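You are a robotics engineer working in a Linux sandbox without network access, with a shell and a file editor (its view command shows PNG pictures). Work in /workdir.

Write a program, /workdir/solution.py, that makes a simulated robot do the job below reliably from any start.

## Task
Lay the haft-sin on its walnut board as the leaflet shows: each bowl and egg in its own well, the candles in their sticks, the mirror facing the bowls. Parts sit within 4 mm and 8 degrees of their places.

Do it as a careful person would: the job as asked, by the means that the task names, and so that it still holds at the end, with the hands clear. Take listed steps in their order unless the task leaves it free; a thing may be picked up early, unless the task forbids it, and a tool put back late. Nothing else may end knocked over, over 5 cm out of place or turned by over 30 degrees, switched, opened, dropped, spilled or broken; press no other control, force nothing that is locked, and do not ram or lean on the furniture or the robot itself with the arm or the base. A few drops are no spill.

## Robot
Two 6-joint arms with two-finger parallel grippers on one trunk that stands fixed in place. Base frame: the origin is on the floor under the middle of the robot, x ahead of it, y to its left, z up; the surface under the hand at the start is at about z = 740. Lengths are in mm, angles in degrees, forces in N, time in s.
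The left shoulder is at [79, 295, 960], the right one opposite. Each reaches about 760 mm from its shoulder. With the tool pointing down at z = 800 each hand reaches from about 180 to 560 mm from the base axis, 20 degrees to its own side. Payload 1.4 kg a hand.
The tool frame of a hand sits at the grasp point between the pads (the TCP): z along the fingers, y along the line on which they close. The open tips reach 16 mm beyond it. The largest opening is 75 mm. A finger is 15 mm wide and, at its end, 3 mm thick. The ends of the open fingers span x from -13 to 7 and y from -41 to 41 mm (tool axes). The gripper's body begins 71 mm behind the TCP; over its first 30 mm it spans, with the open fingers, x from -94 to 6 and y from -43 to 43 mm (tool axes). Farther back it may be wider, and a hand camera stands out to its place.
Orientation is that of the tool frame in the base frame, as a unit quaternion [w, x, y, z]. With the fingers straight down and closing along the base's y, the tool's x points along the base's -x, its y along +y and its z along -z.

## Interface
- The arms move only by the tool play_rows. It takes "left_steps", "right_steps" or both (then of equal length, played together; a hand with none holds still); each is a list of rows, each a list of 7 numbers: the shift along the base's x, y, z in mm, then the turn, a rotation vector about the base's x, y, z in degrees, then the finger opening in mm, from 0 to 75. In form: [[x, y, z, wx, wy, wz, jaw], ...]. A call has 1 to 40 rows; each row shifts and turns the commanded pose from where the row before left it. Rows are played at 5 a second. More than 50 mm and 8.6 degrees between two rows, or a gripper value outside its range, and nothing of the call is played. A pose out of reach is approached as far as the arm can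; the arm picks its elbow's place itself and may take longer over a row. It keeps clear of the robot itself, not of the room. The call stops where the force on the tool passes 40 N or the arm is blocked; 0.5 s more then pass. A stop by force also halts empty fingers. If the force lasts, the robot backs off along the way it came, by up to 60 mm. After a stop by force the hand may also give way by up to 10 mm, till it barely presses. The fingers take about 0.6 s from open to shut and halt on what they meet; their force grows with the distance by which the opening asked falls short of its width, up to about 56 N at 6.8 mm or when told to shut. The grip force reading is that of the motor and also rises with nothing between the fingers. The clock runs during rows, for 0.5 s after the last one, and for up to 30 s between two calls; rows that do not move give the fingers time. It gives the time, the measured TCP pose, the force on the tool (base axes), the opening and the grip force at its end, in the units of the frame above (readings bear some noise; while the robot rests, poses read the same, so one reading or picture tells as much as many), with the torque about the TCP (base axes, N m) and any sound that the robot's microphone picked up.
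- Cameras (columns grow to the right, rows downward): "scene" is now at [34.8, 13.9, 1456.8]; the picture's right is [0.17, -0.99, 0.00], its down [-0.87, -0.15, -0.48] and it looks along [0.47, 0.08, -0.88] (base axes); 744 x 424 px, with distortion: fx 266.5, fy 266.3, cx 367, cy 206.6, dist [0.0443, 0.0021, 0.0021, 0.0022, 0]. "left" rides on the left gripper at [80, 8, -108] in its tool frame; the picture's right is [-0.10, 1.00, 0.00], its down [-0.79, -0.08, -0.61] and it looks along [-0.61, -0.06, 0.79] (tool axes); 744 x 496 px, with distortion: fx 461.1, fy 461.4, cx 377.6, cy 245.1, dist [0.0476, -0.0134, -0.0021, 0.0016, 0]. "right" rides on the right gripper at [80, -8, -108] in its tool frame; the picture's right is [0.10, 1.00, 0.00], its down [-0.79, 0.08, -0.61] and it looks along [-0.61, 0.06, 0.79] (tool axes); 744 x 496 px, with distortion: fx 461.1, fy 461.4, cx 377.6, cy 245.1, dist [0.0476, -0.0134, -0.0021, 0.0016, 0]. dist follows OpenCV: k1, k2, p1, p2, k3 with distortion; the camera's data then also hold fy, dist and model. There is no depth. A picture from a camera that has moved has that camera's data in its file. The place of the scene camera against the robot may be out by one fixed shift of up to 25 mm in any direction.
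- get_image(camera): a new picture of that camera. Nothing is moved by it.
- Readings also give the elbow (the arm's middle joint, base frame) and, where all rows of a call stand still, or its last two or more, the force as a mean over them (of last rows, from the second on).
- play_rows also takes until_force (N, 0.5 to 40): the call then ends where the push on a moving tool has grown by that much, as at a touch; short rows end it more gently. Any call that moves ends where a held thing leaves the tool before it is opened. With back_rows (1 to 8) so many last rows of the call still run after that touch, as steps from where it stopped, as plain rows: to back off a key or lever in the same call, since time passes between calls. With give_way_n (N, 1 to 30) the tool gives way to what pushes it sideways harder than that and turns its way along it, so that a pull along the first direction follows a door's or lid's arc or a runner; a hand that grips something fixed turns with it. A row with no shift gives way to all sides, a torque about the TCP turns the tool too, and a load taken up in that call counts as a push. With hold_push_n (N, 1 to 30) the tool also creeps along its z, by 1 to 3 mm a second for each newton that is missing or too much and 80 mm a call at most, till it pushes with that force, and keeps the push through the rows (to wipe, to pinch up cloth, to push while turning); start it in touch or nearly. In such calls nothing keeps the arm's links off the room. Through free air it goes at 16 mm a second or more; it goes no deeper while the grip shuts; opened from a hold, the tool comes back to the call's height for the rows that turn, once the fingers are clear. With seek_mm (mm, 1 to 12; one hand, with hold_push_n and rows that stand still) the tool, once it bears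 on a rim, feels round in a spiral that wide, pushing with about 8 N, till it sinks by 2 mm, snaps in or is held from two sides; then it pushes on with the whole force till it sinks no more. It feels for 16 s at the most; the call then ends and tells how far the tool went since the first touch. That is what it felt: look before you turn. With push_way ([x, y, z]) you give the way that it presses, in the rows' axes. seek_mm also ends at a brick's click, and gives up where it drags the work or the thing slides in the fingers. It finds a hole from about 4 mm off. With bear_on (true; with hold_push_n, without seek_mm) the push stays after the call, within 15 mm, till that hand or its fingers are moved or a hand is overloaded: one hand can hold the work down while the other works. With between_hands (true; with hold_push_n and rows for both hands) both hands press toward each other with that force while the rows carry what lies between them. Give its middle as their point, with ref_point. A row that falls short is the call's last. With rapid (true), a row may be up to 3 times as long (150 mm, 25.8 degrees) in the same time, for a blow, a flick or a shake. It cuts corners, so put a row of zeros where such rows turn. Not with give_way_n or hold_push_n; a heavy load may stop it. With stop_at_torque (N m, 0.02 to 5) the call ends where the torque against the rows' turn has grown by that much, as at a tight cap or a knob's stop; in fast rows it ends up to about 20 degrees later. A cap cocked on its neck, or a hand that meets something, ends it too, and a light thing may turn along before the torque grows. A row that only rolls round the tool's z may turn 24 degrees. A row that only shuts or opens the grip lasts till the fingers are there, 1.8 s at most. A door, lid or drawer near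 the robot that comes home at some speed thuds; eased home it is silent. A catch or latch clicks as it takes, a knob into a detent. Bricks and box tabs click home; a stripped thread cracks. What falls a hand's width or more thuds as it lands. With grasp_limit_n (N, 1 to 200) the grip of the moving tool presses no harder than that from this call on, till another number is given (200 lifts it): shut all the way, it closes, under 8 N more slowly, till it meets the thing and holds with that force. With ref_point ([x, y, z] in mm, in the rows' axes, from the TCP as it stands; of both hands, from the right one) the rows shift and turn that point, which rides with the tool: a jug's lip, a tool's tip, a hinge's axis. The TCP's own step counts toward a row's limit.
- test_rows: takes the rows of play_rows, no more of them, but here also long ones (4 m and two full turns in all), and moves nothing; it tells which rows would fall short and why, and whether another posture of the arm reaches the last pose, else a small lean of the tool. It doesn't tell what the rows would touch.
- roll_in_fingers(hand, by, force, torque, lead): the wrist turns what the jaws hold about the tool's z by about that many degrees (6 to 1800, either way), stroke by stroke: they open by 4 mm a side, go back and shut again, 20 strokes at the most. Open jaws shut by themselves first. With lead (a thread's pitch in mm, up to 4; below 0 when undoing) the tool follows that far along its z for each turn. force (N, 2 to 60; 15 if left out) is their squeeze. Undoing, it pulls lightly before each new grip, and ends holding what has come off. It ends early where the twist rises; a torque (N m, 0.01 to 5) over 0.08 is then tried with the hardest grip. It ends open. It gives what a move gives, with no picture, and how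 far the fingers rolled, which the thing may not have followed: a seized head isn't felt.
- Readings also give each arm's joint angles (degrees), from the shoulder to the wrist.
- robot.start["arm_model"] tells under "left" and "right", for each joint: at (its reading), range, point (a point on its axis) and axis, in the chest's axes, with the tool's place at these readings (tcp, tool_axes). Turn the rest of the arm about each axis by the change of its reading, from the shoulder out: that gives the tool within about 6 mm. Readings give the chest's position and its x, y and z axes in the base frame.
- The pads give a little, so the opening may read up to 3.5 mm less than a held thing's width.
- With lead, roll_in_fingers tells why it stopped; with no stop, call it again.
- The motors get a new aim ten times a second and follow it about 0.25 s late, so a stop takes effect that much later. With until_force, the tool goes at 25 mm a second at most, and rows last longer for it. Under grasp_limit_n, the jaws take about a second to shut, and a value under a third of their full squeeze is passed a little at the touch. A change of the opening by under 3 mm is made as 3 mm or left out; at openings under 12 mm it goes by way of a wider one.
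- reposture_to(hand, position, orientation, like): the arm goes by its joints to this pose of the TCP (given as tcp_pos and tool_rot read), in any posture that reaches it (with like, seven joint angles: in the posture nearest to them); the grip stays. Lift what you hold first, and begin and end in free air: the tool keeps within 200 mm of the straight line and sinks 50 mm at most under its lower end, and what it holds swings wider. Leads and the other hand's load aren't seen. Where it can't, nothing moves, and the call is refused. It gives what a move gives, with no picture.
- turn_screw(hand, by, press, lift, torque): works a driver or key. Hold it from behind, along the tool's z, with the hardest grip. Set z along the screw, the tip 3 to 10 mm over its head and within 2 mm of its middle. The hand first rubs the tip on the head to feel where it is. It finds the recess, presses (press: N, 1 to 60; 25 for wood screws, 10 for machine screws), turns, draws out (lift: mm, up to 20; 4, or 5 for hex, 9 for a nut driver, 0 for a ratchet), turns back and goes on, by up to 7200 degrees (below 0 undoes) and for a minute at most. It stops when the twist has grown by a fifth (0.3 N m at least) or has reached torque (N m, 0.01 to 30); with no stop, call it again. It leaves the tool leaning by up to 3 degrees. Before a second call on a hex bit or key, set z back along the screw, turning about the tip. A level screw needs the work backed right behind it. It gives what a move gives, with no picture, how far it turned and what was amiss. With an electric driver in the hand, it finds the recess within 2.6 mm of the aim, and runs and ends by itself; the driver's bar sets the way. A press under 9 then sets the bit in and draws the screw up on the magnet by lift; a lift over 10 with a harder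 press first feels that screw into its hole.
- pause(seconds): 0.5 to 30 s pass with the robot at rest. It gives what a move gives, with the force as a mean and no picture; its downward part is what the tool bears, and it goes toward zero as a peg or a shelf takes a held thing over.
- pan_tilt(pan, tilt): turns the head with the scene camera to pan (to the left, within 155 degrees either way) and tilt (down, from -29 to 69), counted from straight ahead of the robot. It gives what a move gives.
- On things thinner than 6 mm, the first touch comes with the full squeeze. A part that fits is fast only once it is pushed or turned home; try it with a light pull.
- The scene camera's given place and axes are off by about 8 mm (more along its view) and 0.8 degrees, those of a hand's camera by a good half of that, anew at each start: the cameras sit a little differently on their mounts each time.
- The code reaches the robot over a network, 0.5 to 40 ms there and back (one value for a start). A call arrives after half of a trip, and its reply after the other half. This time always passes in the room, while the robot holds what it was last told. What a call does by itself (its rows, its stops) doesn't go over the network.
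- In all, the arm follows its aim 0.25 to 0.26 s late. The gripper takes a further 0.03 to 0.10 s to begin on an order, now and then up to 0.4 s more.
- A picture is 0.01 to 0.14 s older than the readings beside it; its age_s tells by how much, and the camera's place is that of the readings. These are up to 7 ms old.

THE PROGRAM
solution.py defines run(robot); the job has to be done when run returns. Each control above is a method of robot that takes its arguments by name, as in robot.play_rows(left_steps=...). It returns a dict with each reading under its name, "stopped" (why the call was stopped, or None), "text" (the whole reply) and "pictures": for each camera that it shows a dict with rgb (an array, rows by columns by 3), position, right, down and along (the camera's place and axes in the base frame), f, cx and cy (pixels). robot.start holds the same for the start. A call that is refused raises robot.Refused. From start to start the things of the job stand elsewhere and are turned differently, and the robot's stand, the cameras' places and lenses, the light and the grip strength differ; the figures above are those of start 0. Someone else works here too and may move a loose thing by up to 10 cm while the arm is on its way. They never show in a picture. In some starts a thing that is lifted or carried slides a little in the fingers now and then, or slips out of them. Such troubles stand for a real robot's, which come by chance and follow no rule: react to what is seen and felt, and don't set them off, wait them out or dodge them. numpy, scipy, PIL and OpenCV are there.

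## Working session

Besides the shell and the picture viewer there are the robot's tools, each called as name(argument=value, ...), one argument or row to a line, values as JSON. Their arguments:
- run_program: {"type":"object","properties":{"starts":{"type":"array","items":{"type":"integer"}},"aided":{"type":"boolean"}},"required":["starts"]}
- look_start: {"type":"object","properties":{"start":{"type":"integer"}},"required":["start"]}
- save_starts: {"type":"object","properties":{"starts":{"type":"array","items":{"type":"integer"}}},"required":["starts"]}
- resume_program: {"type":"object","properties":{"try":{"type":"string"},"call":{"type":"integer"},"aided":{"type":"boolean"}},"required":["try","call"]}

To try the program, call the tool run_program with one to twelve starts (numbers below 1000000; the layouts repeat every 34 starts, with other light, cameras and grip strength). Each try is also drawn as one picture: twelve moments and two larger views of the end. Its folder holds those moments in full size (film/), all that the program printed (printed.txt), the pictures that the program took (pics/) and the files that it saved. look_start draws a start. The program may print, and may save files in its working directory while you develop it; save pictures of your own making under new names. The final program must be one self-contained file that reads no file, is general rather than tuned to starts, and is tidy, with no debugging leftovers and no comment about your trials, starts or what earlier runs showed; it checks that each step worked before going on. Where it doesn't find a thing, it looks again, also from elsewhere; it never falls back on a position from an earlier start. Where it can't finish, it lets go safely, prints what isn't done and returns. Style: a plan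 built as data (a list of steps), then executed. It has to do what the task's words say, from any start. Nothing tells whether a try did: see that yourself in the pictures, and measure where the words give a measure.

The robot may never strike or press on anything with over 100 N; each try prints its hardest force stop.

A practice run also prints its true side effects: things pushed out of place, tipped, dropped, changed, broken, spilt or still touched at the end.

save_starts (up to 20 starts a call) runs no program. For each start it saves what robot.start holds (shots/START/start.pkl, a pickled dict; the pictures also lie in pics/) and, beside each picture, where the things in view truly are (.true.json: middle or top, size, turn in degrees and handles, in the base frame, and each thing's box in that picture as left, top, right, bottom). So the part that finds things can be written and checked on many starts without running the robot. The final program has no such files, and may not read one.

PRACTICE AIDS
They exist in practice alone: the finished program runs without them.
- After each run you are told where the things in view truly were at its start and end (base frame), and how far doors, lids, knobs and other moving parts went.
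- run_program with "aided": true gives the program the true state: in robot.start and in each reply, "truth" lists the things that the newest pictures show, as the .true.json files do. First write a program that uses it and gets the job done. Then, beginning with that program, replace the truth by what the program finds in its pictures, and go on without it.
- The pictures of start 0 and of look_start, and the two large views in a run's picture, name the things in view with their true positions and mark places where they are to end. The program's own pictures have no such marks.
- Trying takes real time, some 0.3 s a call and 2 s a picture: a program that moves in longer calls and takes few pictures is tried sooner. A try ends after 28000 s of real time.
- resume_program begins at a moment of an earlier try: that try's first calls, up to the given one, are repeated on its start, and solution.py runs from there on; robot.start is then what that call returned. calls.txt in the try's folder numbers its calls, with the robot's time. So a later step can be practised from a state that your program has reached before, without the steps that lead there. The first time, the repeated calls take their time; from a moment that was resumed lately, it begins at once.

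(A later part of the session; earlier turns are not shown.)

```bash
cd /workdir; cat src/e_fit.py src/f_table.py
```

```text
# ---------------------------------------------------------------- fitting shapes to pictures

def outline(view, shape, pose, others):
    """The shape's contour where the picture can show it: points (own frame), pixels and normals."""
    points, tangents = shape.contour(pose.local(view.pose.p))
    uv, normal = view.edge_marks(view.pose.inv() @ pose, points, tangents, 0 * tangents)
    chosen = np.nonzero(view.inside(uv))[0]
    chosen = chosen[np.unique(np.round(uv[chosen] / 2.5), axis=0, return_index=True)[1]]
    chosen = chosen[~view.hides(pose(points[chosen]), others)]
    return points[chosen], uv[chosen], normal[chosen]


def slide(view, uv, normal, reach):
    """The shift within `reach` pixels at which a contour lies best on edges, and how well (0 to 1)."""
    maps, score = view.edge_maps, 0
    ways = np.round(np.arctan2(normal[:, 1], normal[:, 0]) / np.pi * len(maps)).astype(int) % len(maps)
    for way, (u, v) in zip(ways, np.round(uv).astype(int) + MARGIN):
        score = score + maps[way, v - reach:v + reach + 1, u - reach:u + reach + 1]
    shifts = square(reach)
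    score = score.ravel() / len(uv) * (1 - 0.1 * (shifts ** 2).sum(1) / reach ** 2)
    return shifts[score.argmax()], score.max()


def sweep(views, shape, pose, shifts, others):
    """Of all these shifts of a pose, the one at which the shape's contour lies best on edges, and how well (0 to 1)."""
    total, count = np.zeros(len(shifts)), 5
    for view in views:
        points, _, normal = outline(view, shape, pose, others)
        total += view.edge_strength(view.project(pose(points[::2]) + shifts[:, None]), normal[::2]).sum(1)
        count += len(points[::2])
    return pose.moved(shifts[total.argmax()]), total.max() / count


def snap(view, uv, normal, reach):
    """Offsets of the nearest clear edges along the normals, and their strength."""
    offsets = np.arange(-reach - 3, reach + 3.1, 0.5)
    slope = gaussian_filter1d(view.profiles(view.colours, uv, normal, offsets), 1.4, axis=1, order=1)
    response = 2 * norm(slope, axis=-1)[:, 5:-5]
    offsets = offsets[5:-5]
    crest = np.pad((response[:, 1:-1] >= response[:, :-2]) & (response[:, 1:-1] >= response[:, 2:]), ((0, 0), (1, 1)))
    merit = crest * np.tanh(response / 14) * np.exp(-0.7 * (offsets / reach) ** 2)
    near = np.abs(offsets - offsets[merit.argmax(1)][:, None]) < 0.6
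    return peaks(np.where(near, response, 0) * (merit.max(1) > 0)[:, None], offsets)


def fit_shape(views, shape, prior, prior_cov, others, reach=8, start=None):
    """Fit a shape's pose to pictures, searching `reach` pixels in the first; gives the pose and the share of edges found."""
    pose, share, view = start or prior, 0.0, views[0]
    points, uv, normal = outline(view, shape, pose, others)
    if len(points) < 15:
        return pose, share
    if reach:
        found = (uv + slide(view, uv, normal, reach)[0])[::4]
        pose, _ = adjust(pose, lambda p: (view.project(p(points[::4])) - found).ravel(), prior, prior_cov, 3.0, 5.0)
    for reach in (4, 2.5, 2):
        matches, count = [], 0
        for view in views:
            points, uv, normal = outline(view, shape, pose, others)
            if len(points):
                shift, strength = snap(view, uv, normal, reach)
                good, count = strength > 4, count + len(points)
                matches.append((view, points[good], (uv + normal * shift[:, None])[good], normal[good]))
        if sum(len(match[1]) for match in matches) < 10:
            return pose, 0.0

        def misses(p):
            return np.concatenate([((v.project(p(x)) - found) * n).sum(1) for v, x, found, n in matches])

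        pose, _ = adjust(pose, misses, prior, prior_cov, 1.5, 0.7)
        share = (np.abs(misses(pose)) < 1.1).sum() / count
    return pose, share


def best_fit(views, shape, poses, shifts, cov, others):
    """Try all these poses with all these shifts and fit from the most promising; gives what fit_shape gives."""
    trials = sorted((sweep(views, shape, pose, shifts, others) for pose in poses), key=lambda trial: -trial[1])
    return max((fit_shape(views, shape, pose, cov, others, 0) for pose, _ in trials[:3]), key=lambda fit: fit[1])


def lattice(*axes):
    """All shifts that are made of whole steps along these axes, each given as a step and the most steps either way."""
    counts = np.meshgrid(*[np.arange(-most, most + 1) for _, most in axes])
    return sum(count.reshape(-1, 1) * np.asarray(step) for count, (step, _) in zip(counts, axes))


def level_shifts(reach):
    return lattice(((reach / 8, 0, 0), 8), ((0, reach / 8, 0), 8))


def standing(shift, yaw=0.01, tilt=0.01, height=0.3):
    """Covariance of a thing that stands on a known level."""
    return np.diag(np.array([shift, shift, height, tilt * DEG, tilt * DEG, yaw * DEG]) ** 2)


def gripped(tool, pose, shift, angle):
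    """Covariance of a held part that may have slid and swung between the pads by so many mm and degrees."""
    carry = np.kron(np.eye(2), tool.R)
    carry[:3, 3:] = -skew(pose.p - tool.p) @ tool.R
    return carry @ np.diag(np.array([shift, 0.6, shift, 0.7 * DEG, angle * DEG, 0.7 * DEG]) ** 2) @ carry.T


# ---------------------------------------------------------------- what stands where

HELD_IN_HOLDERS = ("candle", "mirror")


class Part:
    """A thing of the set, or a holder, with its pose and the seat that it is in."""

    def __init__(self, kind, pose):
        self.kind, self.shape, self.pose, self.seat = kind, SHAPES[kind], pose, None

    @property
    def middle(self):
        return self.pose(self.shape.middle)

    def is_loose(self):
        return self.seat is None or self.seat.name == "stopover"


class Seat:
    """A place for a part: `offset` from the board or from another part, `depth` under the rim."""

    def __init__(self, name, base, offset, depth):
        self.name, self.base, self.offset, self.depth = name, base, offset, depth

    def on(self, base_pose):
        return Pose(base_pose(self.offset.p), turn(UP * base_pose.yaw) @ self.offset.R)

    @property
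    def pose(self):
        return self.on(self.base.pose)


class Table:
    """The board and the things round it, as obstacles and as covers in pictures."""

    def __init__(self, pose):
        self.pose, self.parts, self.holders, self.vacated = pose, [], [], []

    def add(self, part):
        self.parts.append(part)
        if part.kind in HELD_IN_HOLDERS:
            self.holders.append(Part(part.kind + " holder", part.pose))

    def without(self, parts):
        table = copy(self)
        table.parts = [part for part in self.parts if part not in parts]
        return table

    def things(self, *ignored):
        return [thing for thing in self.parts + self.holders if thing not in ignored]

    def part_in(self, name):
        return next((part for part in self.parts if part.seat and part.seat.name == name), None)

    def holder_of(self, part):
        return next((holder for holder in self.holders if norm(holder.pose.p - part.pose.p) < 5), None)

    def resting_place(self, part):
        """The seat to which a part can be put back."""
        holder = self.holder_of(part)
        if holder:
            return Seat("stopover", holder, Pose(), holder.shape.height)
        return part.seat or Seat("stopover", self, self.pose.inv() @ part.pose, 0)

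    def board_spots(self):
        return [self.pose @ Pose((x, y, 0)) for x in (-72, -38) for y in (0, 80, -80)]

    def roomy_spots(self, part):
        """The few spots on the board or the trays that have most room round them."""
        others = self.obstacles(part)
        return sorted(self.vacated + self.board_spots(), key=lambda spot: -norm(others - spot.p, axis=1).min(initial=150))[:5]

    def stopovers(self, part, poses):
        """Seats at those of these poses where a part can be left free for a while."""
        obstacles = self.obstacles(part)
        return [Seat("stopover", self, self.pose.inv() @ pose, 0) for pose in poses
                if (part.kind != "mirror" or pose.tilt > 45 * DEG) and self.load_clearance(part.shape, pose.raised(20), obstacles) > 10]

    def move(self, part, pose):
        """Note a part's new pose; its holder goes with it."""
        holder = self.holder_of(part)
        if holder and pose.tilt < 20 * DEG:
            holder.pose = Pose.upright(pose.p, pose.yaw)
        part.pose = pose

    def shift(self, pose):
        """Note the board's new pose; what is seated goes with it."""
        self.pose = Pose.upright([*pose.p[:2], BOARD_Z], pose.yaw)
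        for part in 2 * [part for part in self.parts if part.seat and part.pose.p[2] > TRAY_Z + 5]:
            part.pose = part.seat.pose

    def grounded(self, xy):
        """Points on the board or on the trays' level."""
        on_board = (np.abs((xy - self.pose.p[:2]) @ self.pose.R[:2, :2]) < BOARD_HALF).all(-1, keepdims=True)
        return np.concatenate([xy, np.where(on_board, BOARD_Z, TRAY_Z)], -1)

    def covers(self, *ignored):
        return self.things(*ignored) + [Part("board", self.pose)]

    def obstacles(self, *ignored):
        return np.vstack([np.zeros((0, 3))] + [thing.pose(thing.shape.skin) for thing in self.things(*ignored)])

    def headroom(self, points, floor=TRAY_Z + 4):
        """Least distance of points from the trays, the board, the leaflet behind it and the robot's platform and shoulders."""
        x, y, z = self.pose.local(points).T
        board = np.maximum.reduce([np.abs(x) - BOARD_HALF[0], np.abs(y) - BOARD_HALF[1], z])
        leaflet = np.maximum.reduce([240 - x, np.abs(y) - 260, z - 260])
        x, y, z = points.T
        platform, shoulders = np.maximum(x - 168, z - 875), np.hypot(x - 70, np.abs(y) - 295) - 60
        return min(board.min(), leaflet.min(), platform.min(), shoulders.min(), z.min() - floor)

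    def clearance(self, tool, opening, obstacles):
        """Least distance (up to 40 mm) of the hand from everything."""
        return min(hand_distance(tool, opening, obstacles), self.headroom(tool(hand_points(opening))))

    def load_clearance(self, shape, pose, obstacles):
        local = pose.local(obstacles)
        local = local[norm(local[:, :2], axis=1) < shape.radius + 40]
        return min(shape.envelope.distance(local).min(initial=40), self.headroom(pose(shape.envelope.points)))

    def relief(self, points, berth, *ignored):
        """How high the ground and the things rise within `berth` mm of each of these points."""
        def cells(xy):
            return tuple(np.moveaxis(np.clip(np.round((xy[..., :2] - [0, -900]) / 4).astype(int), 0, [249, 449]), -1, 0))

        ground = self.grounded(np.moveaxis(np.mgrid[0:1000:4.0, -900:900:4.0], 0, -1))
        heights, tops = np.float32(ground[..., 2]), self.obstacles(*ignored)
        heights[(ground[..., 0] < 168)] = 875
        heights[self.pose.local(ground)[..., 0] > 240] = 1100
        np.maximum.at(heights, cells(tops), tops[:, 2])
        return cv2.dilate(heights, cv2.getStructuringElement(cv2.MORPH_ELLIPSE, (berth // 4 * 2 + 1,) * 2))[cells(points)]
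```

```bash
cd /workdir; cat src/g_find.py src/h_plan.py
```

```text
# ---------------------------------------------------------------- finding parts

# Colours as ranges of log(red / green) and log(green / blue).
COLOURS = {"teal": (-0.9, -0.12, -0.2, 0.22), "red": (0.8, 1.6, -0.05, 0.35), "pink": (0.4, 0.9, -0.4, -0.05),
           "yellow": (0.0, 0.35, 0.85, 1.8), "brass": (-0.05, 0.65, 0.55, 2.0)}
# What the bowls hold, as those two values and half the log of the brightness.
CONTENTS = {"garlic": (0.03, 0.08, 2.76), "sumac": (0.48, -0.07, 2.49), "coins": (0.12, 0.61, 2.73),
            "senjed": (0.57, 0.49, 2.66), "apple": (0.94, 0.36, 2.63), "sprouts": (-0.48, 0.86, 2.3), "samanu": (0.27, 0.2, 2.54)}
# For each sort of part: its colour, points that show it, and the turns in which to try its outline.
SIGNS = {"bowl": ("teal", ring(25.5, 32, 12), [0]),
         "pink egg": ("pink", np.r_[ring(13, 34, 6), ring(9, 52, 6)], [0]),
         "yellow egg": ("yellow", np.r_[ring(13, 34, 6), ring(9, 52, 6)], [0]),
         "candle": ("red", np.linspace([0, 0, 22], [0, 0, 78], 12), [0]),
         "stick": ("brass", np.r_[ring(15, 4, 5), ring(9, 60, 5), [[0, 0, 25], [0, 0, 38]]], [0]),
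         "foot": ("brass", np.r_[ring(13, 4, 6), ring(9, 20, 6)], range(-90, 90, 10)),
         "mirror": ("brass", np.r_[arch(0, 26, 20, 111)[::4], ring(26, 40, 4)[1::2], ring(26, 60, 4)[1::2]], range(-40, 41, 10))}


def tints(rgb):
    light = np.log(rgb + 15)
    return np.stack([light[..., 0] - light[..., 1], light[..., 1] - light[..., 2], light.max(-1) / 2], -1)


def showing(view, points):
    """Pixels of points, and whether they are near enough and not behind the fingers."""
    uv = view.project(points)
    return uv, view.inside(uv) & (view.at(view.finger_mask, uv) == 0) & (norm(points - view.pose.p, axis=-1) < 620)


def coloured_spots(table, views, sort, centre, span):
    """Places within `span` of a point where the pictures agree on the colour of this sort of part, the best first."""
    colour, probes, _ = SIGNS[sort]
    low, high = np.reshape(COLOURS[colour], (2, 2)).T
    cells = table.grounded(np.moveaxis(np.mgrid[-span[0]:span[0]:5.0, -span[1]:span[1]:5.0], 0, -1) + centre[:2])
    hits, looks = np.zeros(cells.shape[:2]), np.full(cells.shape[:2], 0.6 * len(probes))
    for view in views:
        tint = tints(view.colours)[..., :2]
        match = cv2.blur(np.clip(0.5 + np.minimum(tint - low, high - tint).min(-1) / 0.12, 0, 1), (3, 3))
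        near = view.inside(view.project(cells), -60)
        uv, shown = showing(view, cells[near][:, None] + probes)
        hits[near] += (view.at(match, uv) * shown).sum(1)
        looks[near] += shown.sum(1)
    score = hits / looks
    tops = (score == cv2.dilate(score, np.ones((9, 9)))) & (score > 0.2)
    return sorted(zip(score[tops], cells[tops]), key=lambda spot: -spot[0])


def contents_match(views, pose, kind):
    """How well (0 to 1) what a bowl holds has this kind's colour."""
    samples = []
    for view in views:
        uv, shown = showing(view, pose(np.r_[ring(15, 37, 12), ring(9, 41, 6)]))
        samples.append(view.at(view.colours, uv[shown]))
    return np.exp(-(norm(tints(np.median(np.vstack(samples), axis=0)) - CONTENTS[kind]) / 0.5) ** 2)


def best_views(views, shape, pose):
    """The few views that show most of a part, from near and from above."""
    points = pose(shape.envelope.points)
    worth = np.array([showing(view, points)[1].mean() ** 3 * unit(view.pose.p - pose.p)[2] ** 3 / norm(view.pose.p - pose.p)
                      for view in views])
    return [views[k] for k in np.argsort(-worth)[:4] if worth[k] > 0.1 * worth.max()]


def detect(table, views, wanted, centre, span, known):
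    """Find as many of the wanted kinds as show within `span` of a point, apart from the things known."""
    def is_free(kind, point, things):
        return all(norm((thing.pose.p - point)[:2]) > 0.6 * (thing.shape.radius + SHAPES[kind].radius) for thing in things)

    candidates = []
    for sort, (_, _, turns) in SIGNS.items():
        kinds = [kind for kind in wanted if kind == sort or (sort == "bowl" and kind in BOWLS)]
        spots = coloured_spots(table, views, sort, centre, span) if kinds else []
        for colour, spot in [s for s in spots if is_free(kinds[0], s[1], known)][:len(kinds) + 5]:
            near = best_views(views, SHAPES[kinds[0]], Pose(spot))
            match = {kind: contents_match(near, Pose(spot), kind) if sort == "bowl" else 1 for kind in kinds}
            pose, share = best_fit(near, SHAPES[max(match, key=match.get)],
                                   [Pose.upright(spot, table.pose.yaw + yaw * DEG) for yaw in turns],
                                   level_shifts(12), standing(3, 6 if len(turns) > 1 else 0.01, 0.01, 2), known)
            note("candidate", sort, pose - table.pose, colour, share, max(match.values()))  # dbg
            pose = Pose.upright(table.grounded(pose.p[:2]), pose.yaw)
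            candidates += [(share * min(1, colour + 0.5) * match[kind], kind, pose) for kind in match]
    found, wanted = [], list(wanted)
    for merit, kind, pose in sorted(candidates, key=lambda candidate: -candidate[0]):
        if merit > 0.44 and kind in wanted and is_free(kind, pose.p, found + known):
            found.append(Part(kind, pose))
            found[-1].merit = merit  # dbg
            wanted.remove(kind)
    return found


# ---------------------------------------------------------------- choosing arms and grips

# A grip: the width between the pads, its height on the part, how far toward the fingertips it lies, the headings
# that it allows in the part's frame (None for a round part), its cost, and how wide the fingers open for it.
Grip = namedtuple("Grip", "width height depth headings cost spare", defaults=(None, 0, 20))
GRIPS = {**{kind: [Grip(54, 28, 6)] for kind in BOWLS}, "pink egg": [Grip(38.5, 36, 4)], "yellow egg": [Grip(38.5, 36, 4)],
         "stick": [Grip(26.6, 57, 4)], "candle": [Grip(16, 48, 3), Grip(16, 65, 7, None, 2)],
         "foot": [Grip(49.6, 20.5, 10, (0, 180)), Grip(23.6, 20.5, 10, (90, -90), 2)],
         "mirror": [Grip(57, 58, 2, (0,)), Grip(57, 71, 6, (0,), 2)]}
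# Further grips for parts that lie low or close by something.
FALLEN_GRIPS = {**{kind: [Grip(54, 28, 11, None, 4, 9)] for kind in BOWLS},
                **{kind: [Grip(38.5, 36, 10, None, 3, 10), Grip(37, 36, 21, None, 30, 8)] for kind in ("pink egg", "yellow egg")},
                "stick": [Grip(26.6, 57, 10, None, 2, 12)], "candle": [Grip(16, 55, 13, None, 2, 14), Grip(16, 55, 16, None, 8, 10)],
                "foot": [Grip(49.6, 16, 12, (0, 180), 4, 12), Grip(55, 4, 8, (0, 180), 6, 14), Grip(32, 4, 8, (90, -90), 6, 14)],
                "mirror": [Grip(57, 58, 17, (0,), 4, 14), Grip(57, 58, 19, (0,), 10, 14)]}
PITCHES = np.arange(-180, 180, 5) * DEG
APPROACH = 70.0
Leg = namedtuple("Leg", "cost arm grip pitch pick_heading seat place_heading", defaults=[None] * 6)


def spare_opening(grip):
    return min(OPEN, grip.width + grip.spare)


def grasp_pose(part_pose, grip, pitch, heading):
    """The tool's pose for a grip at a pitch and heading in the part's own frame."""
    axes = tool_axes(pitch, heading)
    return part_pose @ Pose(grip.height * UP - axes @ [-4.5, 0, grip.depth], axes)


def backed(tool, distance):
    return tool @ Pose((0, 0, -distance))


def comings(tool):
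    """Poses that the hand passes as it comes to a grasp."""
    return [backed(tool, distance) for distance in (0, 20, 45, APPROACH)]


def goings(tool):
    """Poses that the hand passes as it lifts a part."""
    return [tool.raised(height) for height in (20, 45, 75)]


class Stances:
    """The ways in which an arm can have its hand round a part at a pose, for each pitch in the part's frame.

    Where the work must be `exact`, a stretched arm, which is hard to steer, and a view from straight above cost more."""

    def __init__(self, table, arm, part, pose, grip, exact):
        self.table, self.part, self.pose, self.grip, self.known = table, part, pose, grip, {}
        bearing = arm.bearing(pose.p)
        self.headings = np.array(grip.headings) * DEG if grip.headings else \
            np.arange(-180, 180, 10) * DEG + (bearing - pose.yaw) * (pose.tilt < 5 * DEG)
        R = pose.R @ tool_axes(PITCHES[:, None], self.headings)
        p = pose(grip.height * UP) - R @ [-4.5, 0, grip.depth]
        angles = np.array([arm.solve(p + shift, R) for shift in (0, 30 * UP, -APPROACH * R[..., 2])])
        room, elbow = arm.room(angles).min(0), np.nan_to_num(angles[0, ..., 2]) / DEG
        swing = wrap(np.arctan2(-R[..., 0, 1], R[..., 1, 1]) - bearing) / DEG
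        pitch, slant = np.arctan2(-R[..., 2, 0], -R[..., 2, 2]) / DEG, np.arcsin(R[..., 2, 1].clip(-1, 1)) / DEG
        self.strain = 0.1 * np.maximum(14 - room, 0) ** 2 + (0.07 if exact else 0.02) * np.maximum(62 - elbow, 0) ** 2 \
            + (swing / 35) ** 2 + 0.5 * ((pitch - 15) / 15) ** 2 + (slant / 12) ** 2 + 6 * (pitch < -11) * (1 + exact)
        self.strain[(room < 2) | (np.abs(swing) > 111) | (np.abs(pitch - 10) > 61) | (np.abs(slant) > 35)] = np.inf
        self.bounds = self.strain.min(1)

    @cached_property
    def surroundings(self):
        own, others = self.pose(self.part.shape.skin), self.table.obstacles(self.part)
        return own, others[norm(others - self.pose.p, axis=1) < 330], min(own[:, 2].min(), TRAY_Z)

    def crowding(self, tool):
        """The cost of how near the hand comes to the ground, to the part itself and to its neighbours."""
        (own, others, floor), opening = self.surroundings, spare_opening(self.grip)
        hand = hand_points(opening)
        tips = self.table.headroom(tool(hand[hand[:, 2] >= -20]), floor)
        body = self.table.headroom(tool(hand[hand[:, 2] < -20]))
        slack = tips > -0.5 and body > 2 and min(hand_distance(passed, opening, own) for passed in comings(tool))
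        gap = slack > 2 and min(hand_distance(passed, opening, others) for passed in comings(tool) + goings(tool))
        if not gap > 1:
            return np.inf
        return max(10 - gap, 0) ** 2 + 0.6 * max(8 - min(slack + 0.5 * (20 - self.grip.spare), body), 0) ** 2 + max(3 - tips, 0) ** 2

    def best(self, k):
        """The least cost at the k-th pitch, and its heading."""
        if k not in self.known:
            self.known[k] = (np.inf, 0.0)
            for j in np.argsort(self.strain[k]):
                if self.strain[k, j] < self.known[k][0]:
                    cost = self.strain[k, j] + self.crowding(grasp_pose(self.pose, self.grip, PITCHES[k], self.headings[j]))
                    self.known[k] = min(self.known[k], (cost, self.headings[j]))
        return self.known[k]


class Router:
    """Finds by which arms, grips and stopovers a part can be brought to a seat."""

    def __init__(self, table, arms, part):
        self.table, self.arms, self.part, self.known = table, arms, part, {}

    def stances(self, arm, pose, grip, exact):
        key = (arm.name, grip, exact, *np.round(np.r_[pose.p, pose.R.ravel()], 3))
            self.known[key] = Stances(self.table, arm, self.part, pose, grip, exact)

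    def leg(self, source, seat, limit=np.inf):
        """The best arm and grip to take the part from a pose to a seat, if that costs less than a limit."""
        best, kind = Leg(limit), self.part.kind
        if self.table.load_clearance(self.part.shape, seat.pose.raised(22), self.table.obstacles(self.part)) < 4:
            return Leg(np.inf)
        for arm in [arm for arm in self.arms if min(arm.side * source.p[1], arm.side * seat.pose.p[1]) > -320]:
            for grip in GRIPS[kind] + (FALLEN_GRIPS[kind] if source.tilt > 25 * DEG else []):
                picks, places = self.stances(arm, source, grip, False), self.stances(arm, seat.pose, grip, seat.depth > 0)
                bounds = grip.cost + picks.bounds + places.bounds
                for k in np.argsort(bounds):
                    if bounds[k] < best.cost and grip.cost + picks.best(k)[0] + places.bounds[k] < best.cost:
                        (pick, pick_heading), (place, place_heading) = picks.best(k), places.best(k)
                        if grip.cost + pick + place < best.cost:
                            best = Leg(grip.cost + pick + place, arm, grip, PITCHES[k], pick_heading, seat, place_heading)
        return best if best.arm else Leg(np.inf)

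    def laid_at(self, spots, tilt):
        """Stopovers at which the part leans or lies by so many degrees, whichever way."""
        rolls = {"foot": (0, 90), "mirror": (180,)}.get(self.part.kind, (0,))
        return self.table.stopovers(self.part, [self.part.shape.laid(spot.p, self.table.pose.yaw + yaw * DEG, tilt * DEG, roll * DEG)
                                                for spot in spots for yaw in range(0, 360, 45) for roll in rolls])

    def standing_at(self, spots):
        """Stopovers at which the part stands, or leans so little that it rights itself."""
        if self.part.kind in HELD_IN_HOLDERS:
            return [Seat("stopover", holder, Pose(), holder.shape.height) for holder in self.table.holders
                    if holder.kind.startswith(self.part.kind)]
        return self.table.stopovers(self.part, spots) + self.laid_at(spots, 12)

    def route(self, seat):
        """The cost and first leg of the best route to a seat: directly or by a stopover.

        A fallen part may have to be stood up first, and before that be laid down so that it can be."""
        source, detour = self.part.pose, 60 if self.part.kind == "candle" else 12
        best = self.leg(source, seat)
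        cost, plans = best.cost, [(stopover, [seat]) for stopover in self.table.stopovers(self.part, self.table.board_spots())]
        if source.tilt > 25 * DEG:
            spots = self.table.roomy_spots(self.part)
            plans += [(stopover, []) for stopover in self.standing_at(spots)]
            plans += [(stopover, [seat] + self.standing_at([spot])) for spot in spots for stopover in self.laid_at([spot], 90)]
        for stopover, sequels in plans:
            toll = 2 * detour + 12 if stopover.pose.tilt > 25 * DEG else detour if sequels else 25
            first = self.leg(source, stopover, cost - toll) if cost > toll else Leg(np.inf)
            for sequel in sequels or [None] if first.arm else ():
                total = toll + first.cost + (self.leg(stopover.pose, sequel, cost - toll - first.cost).cost if sequel else 0)
                if total < cost:
                    cost, best = total, first
        return cost, best


def plan_clearing(table, arms, part, seat, cost):
    """If loose neighbours make a part's route dear: one of them and the leg that stands it out of the way."""
    neighbours = [p for p in table.parts if p is not part and p.is_loose() and p.kind not in HELD_IN_HOLDERS]
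    ideal_cost, ideal = Router(table.without(neighbours), arms, part).route(seat)
    if not cost > ideal_cost + 10:
        return None
    tools = [grasp_pose(pose, ideal.grip, ideal.pitch, heading)
             for pose, heading in ((part.pose, ideal.pick_heading), (ideal.seat.pose, ideal.place_heading))]
    tools = [passed for tool in tools for passed in comings(tool) + goings(tool)]

    def gap(shape, pose):
        return min([hand_distance(tool, spare_opening(ideal.grip), pose(shape.skin)) for tool in tools]
                   + [norm((pose.p - seat.pose.p)[:2]) - shape.radius - part.shape.radius])

    for other in sorted(neighbours, key=lambda p: gap(p.shape, p.pose)):
        router = Router(table, arms, other)
        for stopover in table.stopovers(other, table.vacated + table.board_spots()) if gap(other.shape, other.pose) < 9 else ():
            if gap(other.shape, stopover.pose) > 15:
                leg = router.leg(other.pose, stopover, 20 if cost < 80 else 80)
                if leg.arm:
                    return other, leg
    return None


def plan_move(table, arms, kind, seat):
    """The part to move next, and how, so that one of this kind comes into a seat."""
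    routes = [(*Router(table, arms, part).route(seat), part) for part in table.parts if part.kind == kind and part.is_loose()]
    if not routes:
        raise Trouble(f"no {kind} has been found")
    cost, leg, part = min(routes, key=lambda route: route[0])
    clearing = plan_clearing(table, arms, part, seat, cost) if cost > 16 else None
    if not clearing and cost == np.inf:
        raise Trouble(f"the {kind} can't be reached")
    return clearing or (part, leg)


# ---------------------------------------------------------------- finding free ways

def vantage(table, arm, point, distance, pitch, swing):
    """A free, reachable tool pose that shows a point above the fingertips, about at this distance, pitch and swing."""
    obstacles = table.obstacles(arm.load)
    options = [(far, p, s) for far in (1, 1.12, 0.88, 1.3) for p in range(-30, 41, 5) for s in range(-75, 76, 15)]
    for far, p, s in sorted(options, key=lambda o: (60 * (o[0] - 1)) ** 2 + o[1] ** 2 + (o[2] / 2) ** 2):
        axes = tool_axes((pitch + p) * DEG, arm.bearing(point) + (swing + s) * DEG)
        tool = Pose(point - axes @ (arm.camera_design.p + far * distance * np.array([-0.39, 0, 0.92])), axes)
        if arm.room(arm.solve(tool.p, axes)) > 6 and table.clearance(tool, OPEN, obstacles) > 28:
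            return tool
    raise Trouble("there is no place to look from")


def cheapest_way(tolls, levels, first, last):
    """Cells of a grid, from the first to the last, along which the tolls for going and for climbing add up least."""
    number, links = np.arange(tolls.size).reshape(tolls.shape), []
    for shift in ((1, 0), (0, 1), (1, 1), (1, -1)):
        a, b = number[1:-1, 1:-1].ravel(), np.roll(number, shift, (0, 1))[1:-1, 1:-1].ravel()
        length = np.hypot(STRIDE * norm(shift), levels.flat[a] - levels.flat[b])
        links.append((length * (tolls.flat[a] + tolls.flat[b]), a, b))
    costs, a, b = np.hstack(links)
    before = dijkstra(coo_matrix((costs, (a.astype(int), b.astype(int))), (tolls.size,) * 2).tocsr(), False, number[first], True)[1]
    way = [number[last]]
    while before[way[-1]] >= 0:
        way.append(before[way[-1]])
    return np.unravel_index(way[::-1], tolls.shape)


STRIDE = 15.0


def low_crossing(table, arm, start, goal):
    """Tool poses from over one pose to over another that take a load round the things between, close to the ground."""
    count = int(norm((goal.p - start.p)[:2]) / STRIDE) + 1
    ahead = (goal.p - start.p) * [1, 1, 0] / count
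    i, j = np.mgrid[-7:count + 8, -12:13][..., None]
    places = start.p * [1, 1, 0] + i * ahead + j * STRIDE * unit(np.cross(UP, ahead))
    facing = tool_axes(0, np.arctan2(*(places - arm.root)[..., 1::-1].transpose(2, 0, 1)))
    gone, left = (norm((places - end.p)[..., :2], axis=-1) for end in (start, goal))
    first, last = (Rotation.from_matrix(tool_axes(0, arm.bearing(end.p)).T @ end.R).as_rotvec() for end in (start, goal))
    turns = first + (last - first) * (gone / (gone + left))[..., None]
    R = facing @ Rotation.from_rotvec(turns.reshape(-1, 3)).as_matrix().reshape(facing.shape)
    load = arm.hold(np.r_[arm.load.shape.skin[::3], arm.load.shape.envelope.points])
    body = np.r_[load, hand_points(arm.width)] @ R.swapaxes(-1, -2) + places[..., None, :]
    tight, wide = ((table.relief(body, berth, arm.load) - body[..., 2]).max(-1) + 14 for berth in (8, 20))
    levels = np.where(np.minimum(gone, left) < 25, tight, wide)
    fall = levels + body[..., :len(load), 2].min(-1) - table.grounded(places[..., :2])[..., 2]
    x, y, _ = np.moveaxis(table.pose.local(places), -1, 0)
    astray = (np.abs(x - 15) > 135) | (np.abs(y) > 450) | (arm.room(arm.solve(places + levels[..., None] * UP, R)) < 4)
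    way = cheapest_way(1 + fall / 20 + 40 * astray, levels, (7, 12), (count + 7, 12))
    places = np.c_[places[way][:, :2], maximum_filter1d(levels[way], 3)]
    places[0, 2], places[-1, 2] = max(places[0, 2], start.p[2]), max(places[-1, 2], goal.p[2])
    places[1:-1] = gaussian_filter1d(places, 0.7, axis=0, mode="nearest")[1:-1]
    return [Pose(*pose) for pose in zip(places, R[way])]


def possible_paths(table, arm, start, goal):
    """Ways to a tool pose, the lowest first, each as motor angles going up, and then across and down."""
    if arm.load and norm((goal.p - start.p)[:2]) > 3 * STRIDE:
        crossing = low_crossing(table, arm, start, goal)
        for extra in (0, 8):
            poses = [pose.raised(extra) for pose in crossing] + [goal]
            yield arm.line(poses[0]), np.vstack([arm.line(b, a) for a, b in zip(poses, poses[1:])])
    for level in max(start.p[2], goal.p[2]) + np.arange(0, 220, 20):
        up, down = [q for q in arm.climb(start, level) if np.isfinite(q).all()] or [arm.q], arm.climb(goal, level)
        count = int(np.abs(down[-1] - up[-1]).max() / (2 * DEG)) + 2
        yield np.array(up), np.r_[np.linspace(up[-1], down[-1], count)[1:-1], down[::-1]]


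def plan_path(table, arm, goal, opening):
    """Motor angles along a free way to a tool pose, and the clearance at each."""
    start, obstacles, best = arm.pose(), table.obstacles(arm.load), (-np.inf, None)
    if arm.room(arm.solve(goal.p, goal.R)) < 0:
        raise Trouble("a pose is out of reach")

    def gap(tool):
        load = table.load_clearance(arm.load.shape, tool @ arm.hold, obstacles) if arm.load else 40
        return min(table.clearance(tool, opening, obstacles), load)

    def needed(tool):
        away = min(norm(np.delete((tool - end) * [1, 1, 1, 100, 100, 100], 2)) for end in (start, goal))
        return min(8 if arm.load else 20, 3 + 0.3 * away)

    for up, onward in possible_paths(table, arm, start, goal):
        margin = 1.0 if np.isfinite(up).all() and arm.room(onward).min() > 0 else -np.inf
        for q in onward:
            if margin > best[0]:
                tool = arm.pose(q)
                margin = min(margin, gap(tool) / needed(tool)) if norm((tool - goal) * [1, 1, 1, 100, 100, 100]) > 8 else margin
        if margin > best[0]:
            best = (margin, np.r_[up, onward])
        if margin >= 1:
            break
    if best[0] < 0.3:
        raise Trouble("there is no free way")
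    return best[1], np.array([gap(arm.pose(q)) for q in best[1]])
```

```bash
cd /workdir; cat src/i_job.py
```

```text
# ---------------------------------------------------------------- looking about

# Views for calibration and search: a point in the board's frame (y toward the arm's side), distance, pitch, swing.
BOARD_VIEWS = [((-40, 0), 430, 0, 0), ((30, -60), 310, 25, -20), ((-60, 90), 280, 0, 25),
               ((-20, 20), 280, 38, 10), ((50, 60), 310, 15, -45), ((-20, 0), 215, 20, 0)]
TRAY_VIEWS = [((-60, 320), 380, 0, 0), ((70, 280), 350, 15, 15), ((70, 380), 350, 15, -20), ((-30, 360), 360, 20, 10)]
WIDER_VIEWS = [((0, 100), 420, 10, 0), ((-100, 260), 400, 0, 30), ((110, 240), 400, 20, 0),
               ((0, 330), 330, 5, -30), ((0, 450), 420, 15, 0)]
REVIEW_VIEWS = [((-30, 60), 300, 10, 0), ((30, 60), 300, 30, -15)]
SEARCH_VIEWS = [(330, 5, 0), (300, 20, 25), (300, 20, -30), (420, 0, 0), (270, 30, 0)]


class Lookout:
    """Moves the hands about and keeps the picture of the table up to date."""

    def __init__(self, robot):
        self.robot = robot
        self.arms = [Arm(robot, "left"), Arm(robot, "right")]
        self.table, self.busy = None, None

    def park(self, arm):
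        goal = Pose([230, 500 * arm.side, 990], tool_axes(10 * DEG, 45 * DEG * arm.side))
        if self.table:
            self.travel(arm, goal, OPEN)
        else:
            arm.follow(np.linspace(arm.q, arm.solve(goal.p, goal.R), 10)[1:], 45, OPEN)
        self.busy = None

    def travel(self, arm, goal, jaw=None):
        """Go to a tool pose round the obstacles, once the other arm is out of the way."""
        if self.busy not in (arm, None):
            self.park(self.busy)
        self.busy = arm
        path, gaps = plan_path(self.table, arm, goal, max(arm.width, jaw or 0))
        arm.follow(path, np.clip(1.2 * gaps, 10, 45), jaw)

    def look(self, arm, touching=False, afresh=False):
        """A picture from a hand. Where it shows the board, the hand's place is corrected by it.

        With `afresh`, a board that isn't where it should be is sought."""
        arm.drift = Pose()
        picture = self.robot.get_image(camera=arm.name)["pictures"][arm.name]
        if arm.load:
            arm.load.pose = arm.load_pose()
        (camera, slope), board = arm.camera(arm.q, arm.lean), self.table.pose
        view = View(picture, camera, finger_frames(arm.camera_mount.inv(), arm.width))
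        axes = np.kron(np.eye(2), board.R)
        cov = axes.T @ (slope @ arm.cal_cov @ slope.T + spread(1.5 if touching else 0.45, 0.12)) @ axes
        hidden, seen = view.cover(self.table.things(), 5), None
        view.predicted = view.pose  # dbg
        if arm.sightings:
            seen = track_board(view, board.inv() @ camera, 2 * cov, hidden, len(arm.sightings) < 6)
        if not seen and (afresh or len(arm.sightings) < 2):
            guess = search_board(view, board.p, 120, hidden)[0]
            seen = track_board(view, guess.inv() @ camera, 2 * spread(25, 5), hidden, True)
            if seen and afresh:
                self.table.shift(camera @ seen[0].inv())
                print("BOARD SHIFT", self.table.pose.p - board.p)  # dbg
                seen = None
        if seen:
            view.pose, view.on_board = board @ seen[0], True
            if not touching:
                own_cov = axes @ np.linalg.inv(seen[1] + np.linalg.inv(spread(30, 5))) @ axes.T
                arm.sightings.append((arm.q, arm.lean, view.pose, own_cov))
                calibrate(arm)
            arm.drift = view.pose @ arm.camera(arm.q, arm.lean)[0].inv()
        record(self, arm, view, seen)  # dbg
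        return view

    def look_at(self, arm, point, distance, pitch, swing, afresh=False):
        self.travel(arm, vantage(self.table, arm, point, distance, pitch, swing * arm.side), None if arm.load else OPEN)
        return self.look(arm, afresh=afresh)

    def tour(self, stops):
        """Pictures from these views with each hand in turn."""
        return [self.look_at(arm, self.table.pose([x, y * arm.side, 0]), *stance)
                for arm in sorted(self.arms, key=lambda arm: arm is not self.busy) for (x, y), *stance in stops]

    def nearer_arm(self, point):
        return self.busy if self.busy and abs(point[1]) < 120 else self.arms[int(point[1] < 0)]

    def find_board(self):
        """Find the board with the head's camera, turning the head if need be."""
        for arm in self.arms:
            self.park(arm)
        for head in (None, (0, 60), (25, 50), (-25, 50)):
            if head:
                self.robot.pan_tilt(pan=head[0], tilt=head[1])
            picture = self.robot.get_image(camera="scene")["pictures"]["scene"]
            view = View(picture, stated_pose(picture))
            record(self, None, view, None)  # dbg
            pose, match = search_board(view, [450, 0], 300, view.cover([], 0))
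            print("board", pose.p, pose.yaw / DEG, match)  # dbg
            if match > 0.3:
                self.table = Table(pose)
                return
        raise Trouble("the board can't be found")

    def take_stock(self, kinds):
        """Calibrate both arms on the board and find the parts, from further sides if some are missing."""
        for stops in (BOARD_VIEWS + TRAY_VIEWS, WIDER_VIEWS, TRAY_VIEWS):
            missing = list((Counter(kinds) - Counter(part.kind for part in self.table.parts)).elements())
            if missing:
                views = self.tour(stops)
                if min(len(arm.sightings) for arm in self.arms) < 3:
                    raise Trouble("the hands' cameras don't make out the board")
                for part in detect(self.table, views, missing, self.table.pose.p, (300, 600), self.table.parts):
                    self.table.add(part)
        compare(self)  # dbg

    def refit(self, view, part):
        """Measure a standing part anew; false if it isn't about where it was."""
        covers, yaw = self.table.covers(part), 0.01 if GRIPS[part.kind][0].headings is None else 6
        pose, share = fit_shape([view], part.shape, part.pose, standing(6, yaw), covers, 30)
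        if share < 0.65 and part.kind in HELD_IN_HOLDERS:
            upright = Pose.upright(part.pose.p, part.pose.yaw)
            leaning = [upright @ Pose(R=turn(np.array([0, angle, 0]) * DEG)) for angle in range(-12, 13, 2)]
            pose, share = max((pose, share), best_fit([view], part.shape, leaning, level_shifts(8), standing(2, yaw, 2), covers),
                              key=lambda fit: fit[1])
        note("refit", part.kind, pose - part.pose, share)  # dbg
        if share > 0.48:
            self.table.move(part, pose)
        return share > 0.48

    def is_in(self, view, part, seat):
        """Whether a picture shows a part in a seat, within what the job allows."""
        square, covers = part.kind in CORNER_FIRST, self.table.covers(part)
        home = seat.pose
        cov = standing(2, 1.5 * square + 0.01, 1.5, 2) if seat.depth else standing(3, 3 * square + 0.01, 0.01, 1)
        pose, share = fit_shape([view], part.shape, home, cov, covers, 14)
        if share < 0.65 and part.kind == "mirror":
            leaning = [home @ Pose(R=turn(np.array([0, angle, 0]) * DEG)) for angle in range(-6, 7, 2)]
            pose, share = best_fit([view], part.shape, leaning, level_shifts(4), cov, covers)
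        miss = pose - home
        note("seated?", part.kind, miss, share)  # dbg
        return share > 0.5 and (norm(miss[:3]) < 4 and norm(miss[3:]) < 7 * DEG or not seat.depth)

    def search(self, part, seat):
        """Look from ever more sides for a part that isn't where it was thought to be. It may have got into this seat."""
        spot, views = self.table.grounded(part.pose.p[:2]), []
        arm, part.seat = self.nearer_arm(spot), None
        for stance in SEARCH_VIEWS:
            views.append(self.look_at(arm, spot, *stance))
            if seat.depth and norm((seat.pose.p - spot)[:2]) < 40 and self.is_in(views[-1], part, seat):
                part.pose, part.seat = seat.pose, seat
                return
            known = [other for other in self.table.parts if other not in (part, seat.base)]
            for found in detect(self.table, views, [part.kind], spot, (160, 160), known) if len(views) > 1 else ():
                print("FOUND", part.kind, found.pose.p - part.pose.p, found.merit)  # dbg
                return self.table.move(part, found.pose)
        self.table.parts.remove(part)
        self.take_stock([other.kind for other in self.table.parts] + [part.kind])


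# ---------------------------------------------------------------- picking and placing

GRIP_FORCE = 35
# Square parts enter by one corner, set back from its walls: how far (mm) along their x and y, and how tilted (degrees).
CORNER_FIRST = {"foot": ((2.5, 2.5), (5, 3)), "mirror": ((0, 2), (0, 4))}
# For each try at a seat: how far (mm) beyond it to aim, along the line of sight.
AIM_SHIFTS = [0, 0, 1.5, -1.5, 3, -3]
STEADY = np.diag([1, 1, 1, 30, 30, 30])
DOWN = -np.eye(6)[2]


def corner_first(part, pose):
    """The pose in which a part's lowest corner is at the level of `pose`, and the way it must then slide."""
    (x, y), (tilt_x, tilt_y) = CORNER_FIRST.get(part.kind, ((0, 0), (0, 0)))
    way = turn(UP * wrap(pose.yaw, np.pi)) @ [x, y, 0]
    tilted = pose.moved(np.r_[-way, turn(UP * wrap(pose.yaw, np.pi)) @ [-tilt_y * DEG, tilt_x * DEG, 0]])
    return tilted.raised(pose.p[2] - tilted(part.shape.points)[:, 2].min()), way


class Job(Lookout):
    def measure_hold(self, arm, view):
        """Find how the part lies in the fingers; it may have slid or swung there."""
        part, tool, covers = arm.load, arm.pose(), self.table.covers(arm.load)
        expected = tool @ arm.hold
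        pose, share = fit_shape([view], part.shape, expected, gripped(tool, expected, 2, 3), covers, 10)
        note("hold", part.kind, np.kron(np.eye(2), tool.R.T) @ (pose - expected), share)  # dbg
        if share < 0.68:
            side = tool.R[:, 1]
            across = unit(np.cross(side, expected([0, 0, part.shape.height / 2]) - view.pose.p))
            swings = [tool @ Pose(R=turn(np.array([0, angle, 0]) * DEG)) @ arm.hold for angle in np.arange(-30, 31, 2.5)]
            shifts = lattice((0.8 * across, 20), (3 * np.cross(side, across), 6), (0.8 * side, 3))
            other, other_share = best_fit([view], part.shape, swings, shifts, gripped(tool, expected, 2, 3), covers)
            note("hold+", part.kind, np.kron(np.eye(2), tool.R.T) @ (other - expected), other_share)  # dbg
            if other_share > share + 0.08:
                pose, share = other, other_share
        part.pose = pose if share > 0.45 else expected
        arm.hold = tool.inv() @ part.pose
        return share > 0.45

    def sight_seat(self, view, seat):
        """Where a picture shows a seat."""
        base = seat.base
        if base is self.table:
            return seat.pose
        cov = standing(1.2, 1.2 if base.kind in CORNER_FIRST else 0.01, 0.2, 0.8 if view.on_board else 1.5)
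        pose, share = fit_shape([view], base.shape, base.pose, cov, self.table.covers(base), 8)
        note("seat", base.kind, pose - base.pose, share)  # dbg
        return seat.on(pose if share > 0.4 else base.pose)

    def pick(self, part, leg):
        """Close the fingers on a part, after a last look at it."""
        arm, grip = leg.arm, leg.grip
        for _ in range(3):
            planned = grasp_pose(part.pose, grip, leg.pitch, part.pose.yaw + leg.pick_heading)
            self.travel(arm, backed(planned, APPROACH), spare_opening(grip))
            if not self.refit(self.look(arm), part):
                raise Trouble(f"the {part.kind} isn't where it was")
            goal = grasp_pose(part.pose, grip, leg.pitch, part.pose.yaw + leg.pick_heading)
            if norm(goal.p - planned.p) < 10:
                break
        arm.follow(np.r_[arm.line(backed(goal, 35)), arm.line(backed(goal, 5), backed(goal, 35))])
        error = arm.settle(goal, np.diag([1, 1, 1, 30, 30, 40 if grip.headings else 8]), 1.3)
        if error > 5:
            raise Trouble(f"the hand doesn't get to the {part.kind}")
        arm.set_jaw(0, grasp_limit_n=GRIP_FORCE)
        note("grasp", part.kind, arm.pose() - goal, error, arm.width)  # dbg
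        if abs(arm.width + 1 - grip.width) > 4:
            raise Trouble(f"the grip missed the {part.kind}")
        arm.load, arm.load_width, arm.hold, part.seat = part, arm.width, arm.pose().inv() @ part.pose, None
        standing_pose = part.pose
        view, tool = self.look(arm, touching=True), arm.pose()
        cov = standing(1.5, 1.5 if grip.headings else 0.01, 0.7, 1.0)
        pose, share = fit_shape([view], part.shape, standing_pose, cov, self.table.covers(part), 8)
        note("gripped", part.kind, np.kron(np.eye(2), tool.R.T) @ (pose - standing_pose), share)  # dbg
        arm.hold = tool.inv() @ (pose if share > 0.4 else standing_pose)
        if standing_pose.p[2] < TRAY_Z + 5 and part.kind not in HELD_IN_HOLDERS:
            self.table.vacated.append(standing_pose)

    def aim(self, arm, seat, spin, shift):
        """Hold the part just over its seat, so that lowering the shoulder alone takes it in. Gives the goal and the entry."""
        part = arm.load
        yaw_weight = 45 if part.kind in CORNER_FIRST else 8
        tolerance = 0.8 if part.kind == "candle" else 1.1 if seat.depth else 3
        for look in range(5):
            view = self.look(arm)
            if not self.measure_hold(arm, view) and seat.name != "stopover":
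                raise Trouble(f"the {part.kind} can't be made out in the fingers")
            goal = (self.sight_seat(view, seat) @ spin).moved(shift * unit((seat.pose.p - view.pose.p) * [1, 1, 0]))
            entry = corner_first(part, goal.raised(seat.depth))[0] if seat.depth else goal
            arc = arm.shoulder_arc(entry.p)[0]
            weights = np.diag([1, 1, 0.3, 30, 30, yaw_weight]) @ (np.eye(6) - np.outer(arc - np.eye(6)[2], np.eye(6)[2]))
            start = entry.moved(5 * arc)
            note("aim", seat.name, part.pose - start, norm(weights @ (start - part.pose)))  # dbg
            if norm(weights @ (start - part.pose)) < tolerance * (1 + 0.2 * look):
                break
            if norm((start - part.pose)[3:5]) > 9 * DEG:
                arm.follow(arm.line(arm.pose().raised(10)), 6)
                self.travel(arm, start.raised(12) @ arm.hold.inv())
            else:
                arm.settle(start, weights, 0.7 * tolerance, arm.hold)
        return goal, entry

    def enter(self, arm, seat, goal, entry):
        """Lower the part to the rim and slide its corner home if it has one."""
        for _ in range(10):
            height = arm.load_pose().p[2] - entry.p[2] + 2.5
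            if height < 0 or arm.strain() > 7:
                break
            arm.nudge(np.eye(6)[1] * -min(height + 1, 3) * arm.shoulder_arc(entry.p)[1], learn=0)
            note("  lower", "", arm.load_pose() - entry, arm.strain(), *arm.force)  # dbg
        way = corner_first(arm.load, goal)[1]
        for _ in range(4 if way.any() and seat.depth else 0):
            now = arm.load_pose()
            miss = entry.moved(2.2 * way) - now
            miss[:3] = *np.clip(miss[:2], -2, 2), -2 if arm.strain() < 4 else 0
            arm.nudge(arm.correction(miss, now.p, STEADY), learn=0)
            note("  slide", "", arm.load_pose() - goal, arm.strain(), *arm.force)  # dbg

    def press(self, arm, seat, goal, firm):
        """Press the part down, keeping it upright, till the arm is strained enough; a tight fit takes more."""
        on_rim, inside, at_bottom = (22, 75 if firm else 45, 32) if arm.load.kind == "candle" else (10, 18 if firm else 12, 6)
        entered = False
        for _ in range(36):
            now = arm.load_pose()
            height = now.p[2] - goal.p[2]
            if not entered and height < seat.depth - 4.5:
                entered, goal = True, goal.moved((now.p - goal.p) * [0.5, 0.5, 0])
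            if height < -5 or arm.force[2] > 27 or arm.strain() > (at_bottom if height < 0.5 else inside if entered or firm else on_rim):
                break
            miss = (goal - now) * [0.6, 0.6, 0, 0.6, 0.6, 0.6] + 3 * DOWN
            arm.nudge(arm.correction(miss, now.p, STEADY), learn=0)
            note("  press", "", arm.load_pose() - goal, arm.strain(), *arm.force)  # dbg

    def standoff(self, arm, seat):
        """How far the held part is from its seat, sideways and upward, by a new picture."""
        view = self.look(arm, touching=True)
        self.measure_hold(arm, view)
        miss = arm.load.pose.p - self.sight_seat(view, seat).p
        note("pressed", seat.name, np.r_[miss, 0, 0, 0], arm.load.pose.tilt / DEG)  # dbg
        return norm(miss[:2]), miss[2]

    def place(self, leg):
        """Carry the held part to its seat and let go once it is seen to be in."""
        arm, seat, part = leg.arm, leg.seat, leg.arm.load
        spin = Pose.upright((0, 0, 0), leg.place_heading - leg.pick_heading)
        arm.follow(arm.climb(arm.pose(), arm.pose().p[2] + 30), 8)
        self.travel(arm, (seat.pose @ spin).raised(seat.depth + 15) @ arm.hold.inv())
        for attempt, shift in enumerate(AIM_SHIFTS):
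            goal, entry = self.aim(arm, seat, spin, shift)
            self.enter(arm, seat, goal, entry)
            for firm in (False, True, True):
                self.press(arm, seat, arm.load_pose().moved(-height * UP) if firm else goal, firm)
                aside, height = self.standoff(arm, seat)
                if aside > 4.5 or not 2.5 < height < seat.depth - 2:
                    break
            wedged = part.kind == "candle" and height < seat.depth - 4
            if not seat.depth or aside < 4.5 and (abs(height) < 4 or wedged):
                return self.release(arm, seat)
            arm.follow(arm.line(arm.pose().raised(max(seat.depth - height, 0) + 10)), 4)
            if attempt == 2:
                self.look_at(arm, self.table.pose([-20, 0, 0]), 380, 10, 0, afresh=True)
                self.travel(arm, (seat.pose @ spin).raised(seat.depth + 15) @ arm.hold.inv())
        raise Trouble(f"the {part.kind} doesn't go into its place")

    def release(self, arm, seat):
        arm.set_jaw(arm.load_width + 16)
        arm.load.pose, arm.load.seat, arm.load = seat.pose, seat, None
        arm.follow(arm.line(backed(arm.pose(), APPROACH)))

    def confirm(self, part, views):
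        """Check that a part is in its seat, by these pictures and if need be from elsewhere."""
        arm = self.nearer_arm(part.pose.p)
        closer = (self.look_at(arm, part.pose([0, 0, 20]), 240, 15, swing) for swing in (0, 30))
        if not any(self.is_in(view, part, part.seat) for view in chain(views, closer)):
            raise Trouble(f"the {part.kind} isn't in its place")

    def let_go(self, arm):
        """Lower what is held till it bears on something, open the fingers and rise."""
        for _ in range(60):
            if not arm.holding() or arm.strain() > 9:
                break
            arm.nudge(arm.correction(4 * DOWN, arm.pose().p, STEADY), learn=0)
        if arm.holding():
            arm.load.pose = arm.load_pose()
        arm.load = None
        if arm.jaw < 10 < arm.width:
            arm.set_jaw(arm.width + 16)
        arm.follow(arm.climb(arm.pose(), arm.pose().p[2] + 50), 8)

    def recover(self, part, leg, home):
        """After a failed leg: put back what is held, or else get the hand clear and find the part again."""
        if leg.arm.holding():
            try:
                return self.place(leg._replace(seat=home, place_heading=leg.pick_heading))
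            except Trouble as trouble:
                print(f"Putting back the {part.kind}: {trouble}")
        if leg.arm.load:
            part.pose = leg.arm.load_pose()
        self.let_go(leg.arm)
        self.search(part, leg.seat)

    def carry_out(self, step):
        """Bring a part of the step's kind into the step's place, in as many legs and tries as it takes."""
        base = self.table if step.base is None else self.table.part_in(step.base)
        if base is None:
            raise Trouble(f"the {step.base} isn't in place")
        seat = Seat(step.name, base, Pose(step.offset), step.depth)
        for _ in range(9):
            part, leg = plan_move(self.table, self.arms, step.kind, seat)
            print("==", seat.name, part.kind, leg.arm.name, round(leg.pitch / DEG), leg.seat.name, round(leg.cost))  # dbg
            home = self.table.resting_place(part)
            try:
                self.pick(part, leg)
                self.place(leg)
                self.confirm(part, [self.look(leg.arm)])
            except Trouble as trouble:
                print(f"{step.name}: {trouble}; trying again")
                self.recover(part, leg, home)
            if self.table.part_in(step.name):
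                return
        raise Trouble("too many tries have failed")

    def review(self):
        """Look the board over once more; a part that has left its place is sought and counts as loose again."""
        views = self.tour(REVIEW_VIEWS)
        for part in [part for part in self.table.parts if not part.is_loose()]:
            try:
                self.confirm(part, best_views(views, part.shape, part.pose))
            except Trouble as trouble:
                print(f"Looking over the board: {trouble}")
                if not any(other.seat and other.seat.base is part for other in self.table.parts):
                    self.search(part, part.seat)

    def stand_down(self):
        if self.busy:
            if self.busy.load:
                self.let_go(self.busy)
            self.park(self.busy)


# ---------------------------------------------------------------- the plan

# A step: the place's name, the kind of part, what it stands in (None: the board), where, and how deep.
Step = namedtuple("Step", "name kind base offset depth")


def in_well(name, kind=None):
    return Step(name, kind or name, None, (*WELLS[name], -8), 8)


PLAN = [in_well("left stick", "stick"), in_well("right stick", "stick"), Step("foot", "foot", None, (82, 0, -8), 8),
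        Step("left candle", "candle", "left stick", (0, 0, 52), 16),
        Step("right candle", "candle", "right stick", (0, 0, 52), 16),
        Step("mirror", "mirror", "foot", (0, 0, 8.3), 15.2),
        in_well("apple"), in_well("sprouts"), in_well("samanu"), in_well("pink egg"), in_well("yellow egg"),
        in_well("senjed"), in_well("coins"), in_well("sumac"), in_well("garlic")]


def attempt(what, action, *arguments):
    """Do something; if it fails, say so and give false."""
    try:
        action(*arguments)
        return True
    except Trouble as trouble:
        print(f"{what}: {trouble}")
        return False


def run(robot):
    job = Job(robot)

    def steps_left():
        return [step for step in PLAN if not (job.table and job.table.part_in(step.name))]

    if attempt("Finding the board", job.find_board) and attempt("Finding the parts", job.take_stock, [s.kind for s in PLAN]):
        for _ in range(2):
            for step in steps_left():
                attempt(step.name, job.carry_out, step)
            attempt("Looking over the board", job.review)
            if not steps_left():
                break
    attempt("Standing down", job.stand_down)
    print("Not done: " + ", ".join(step.name for step in steps_left()) if steps_left() else "The haft-sin is laid.")
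```

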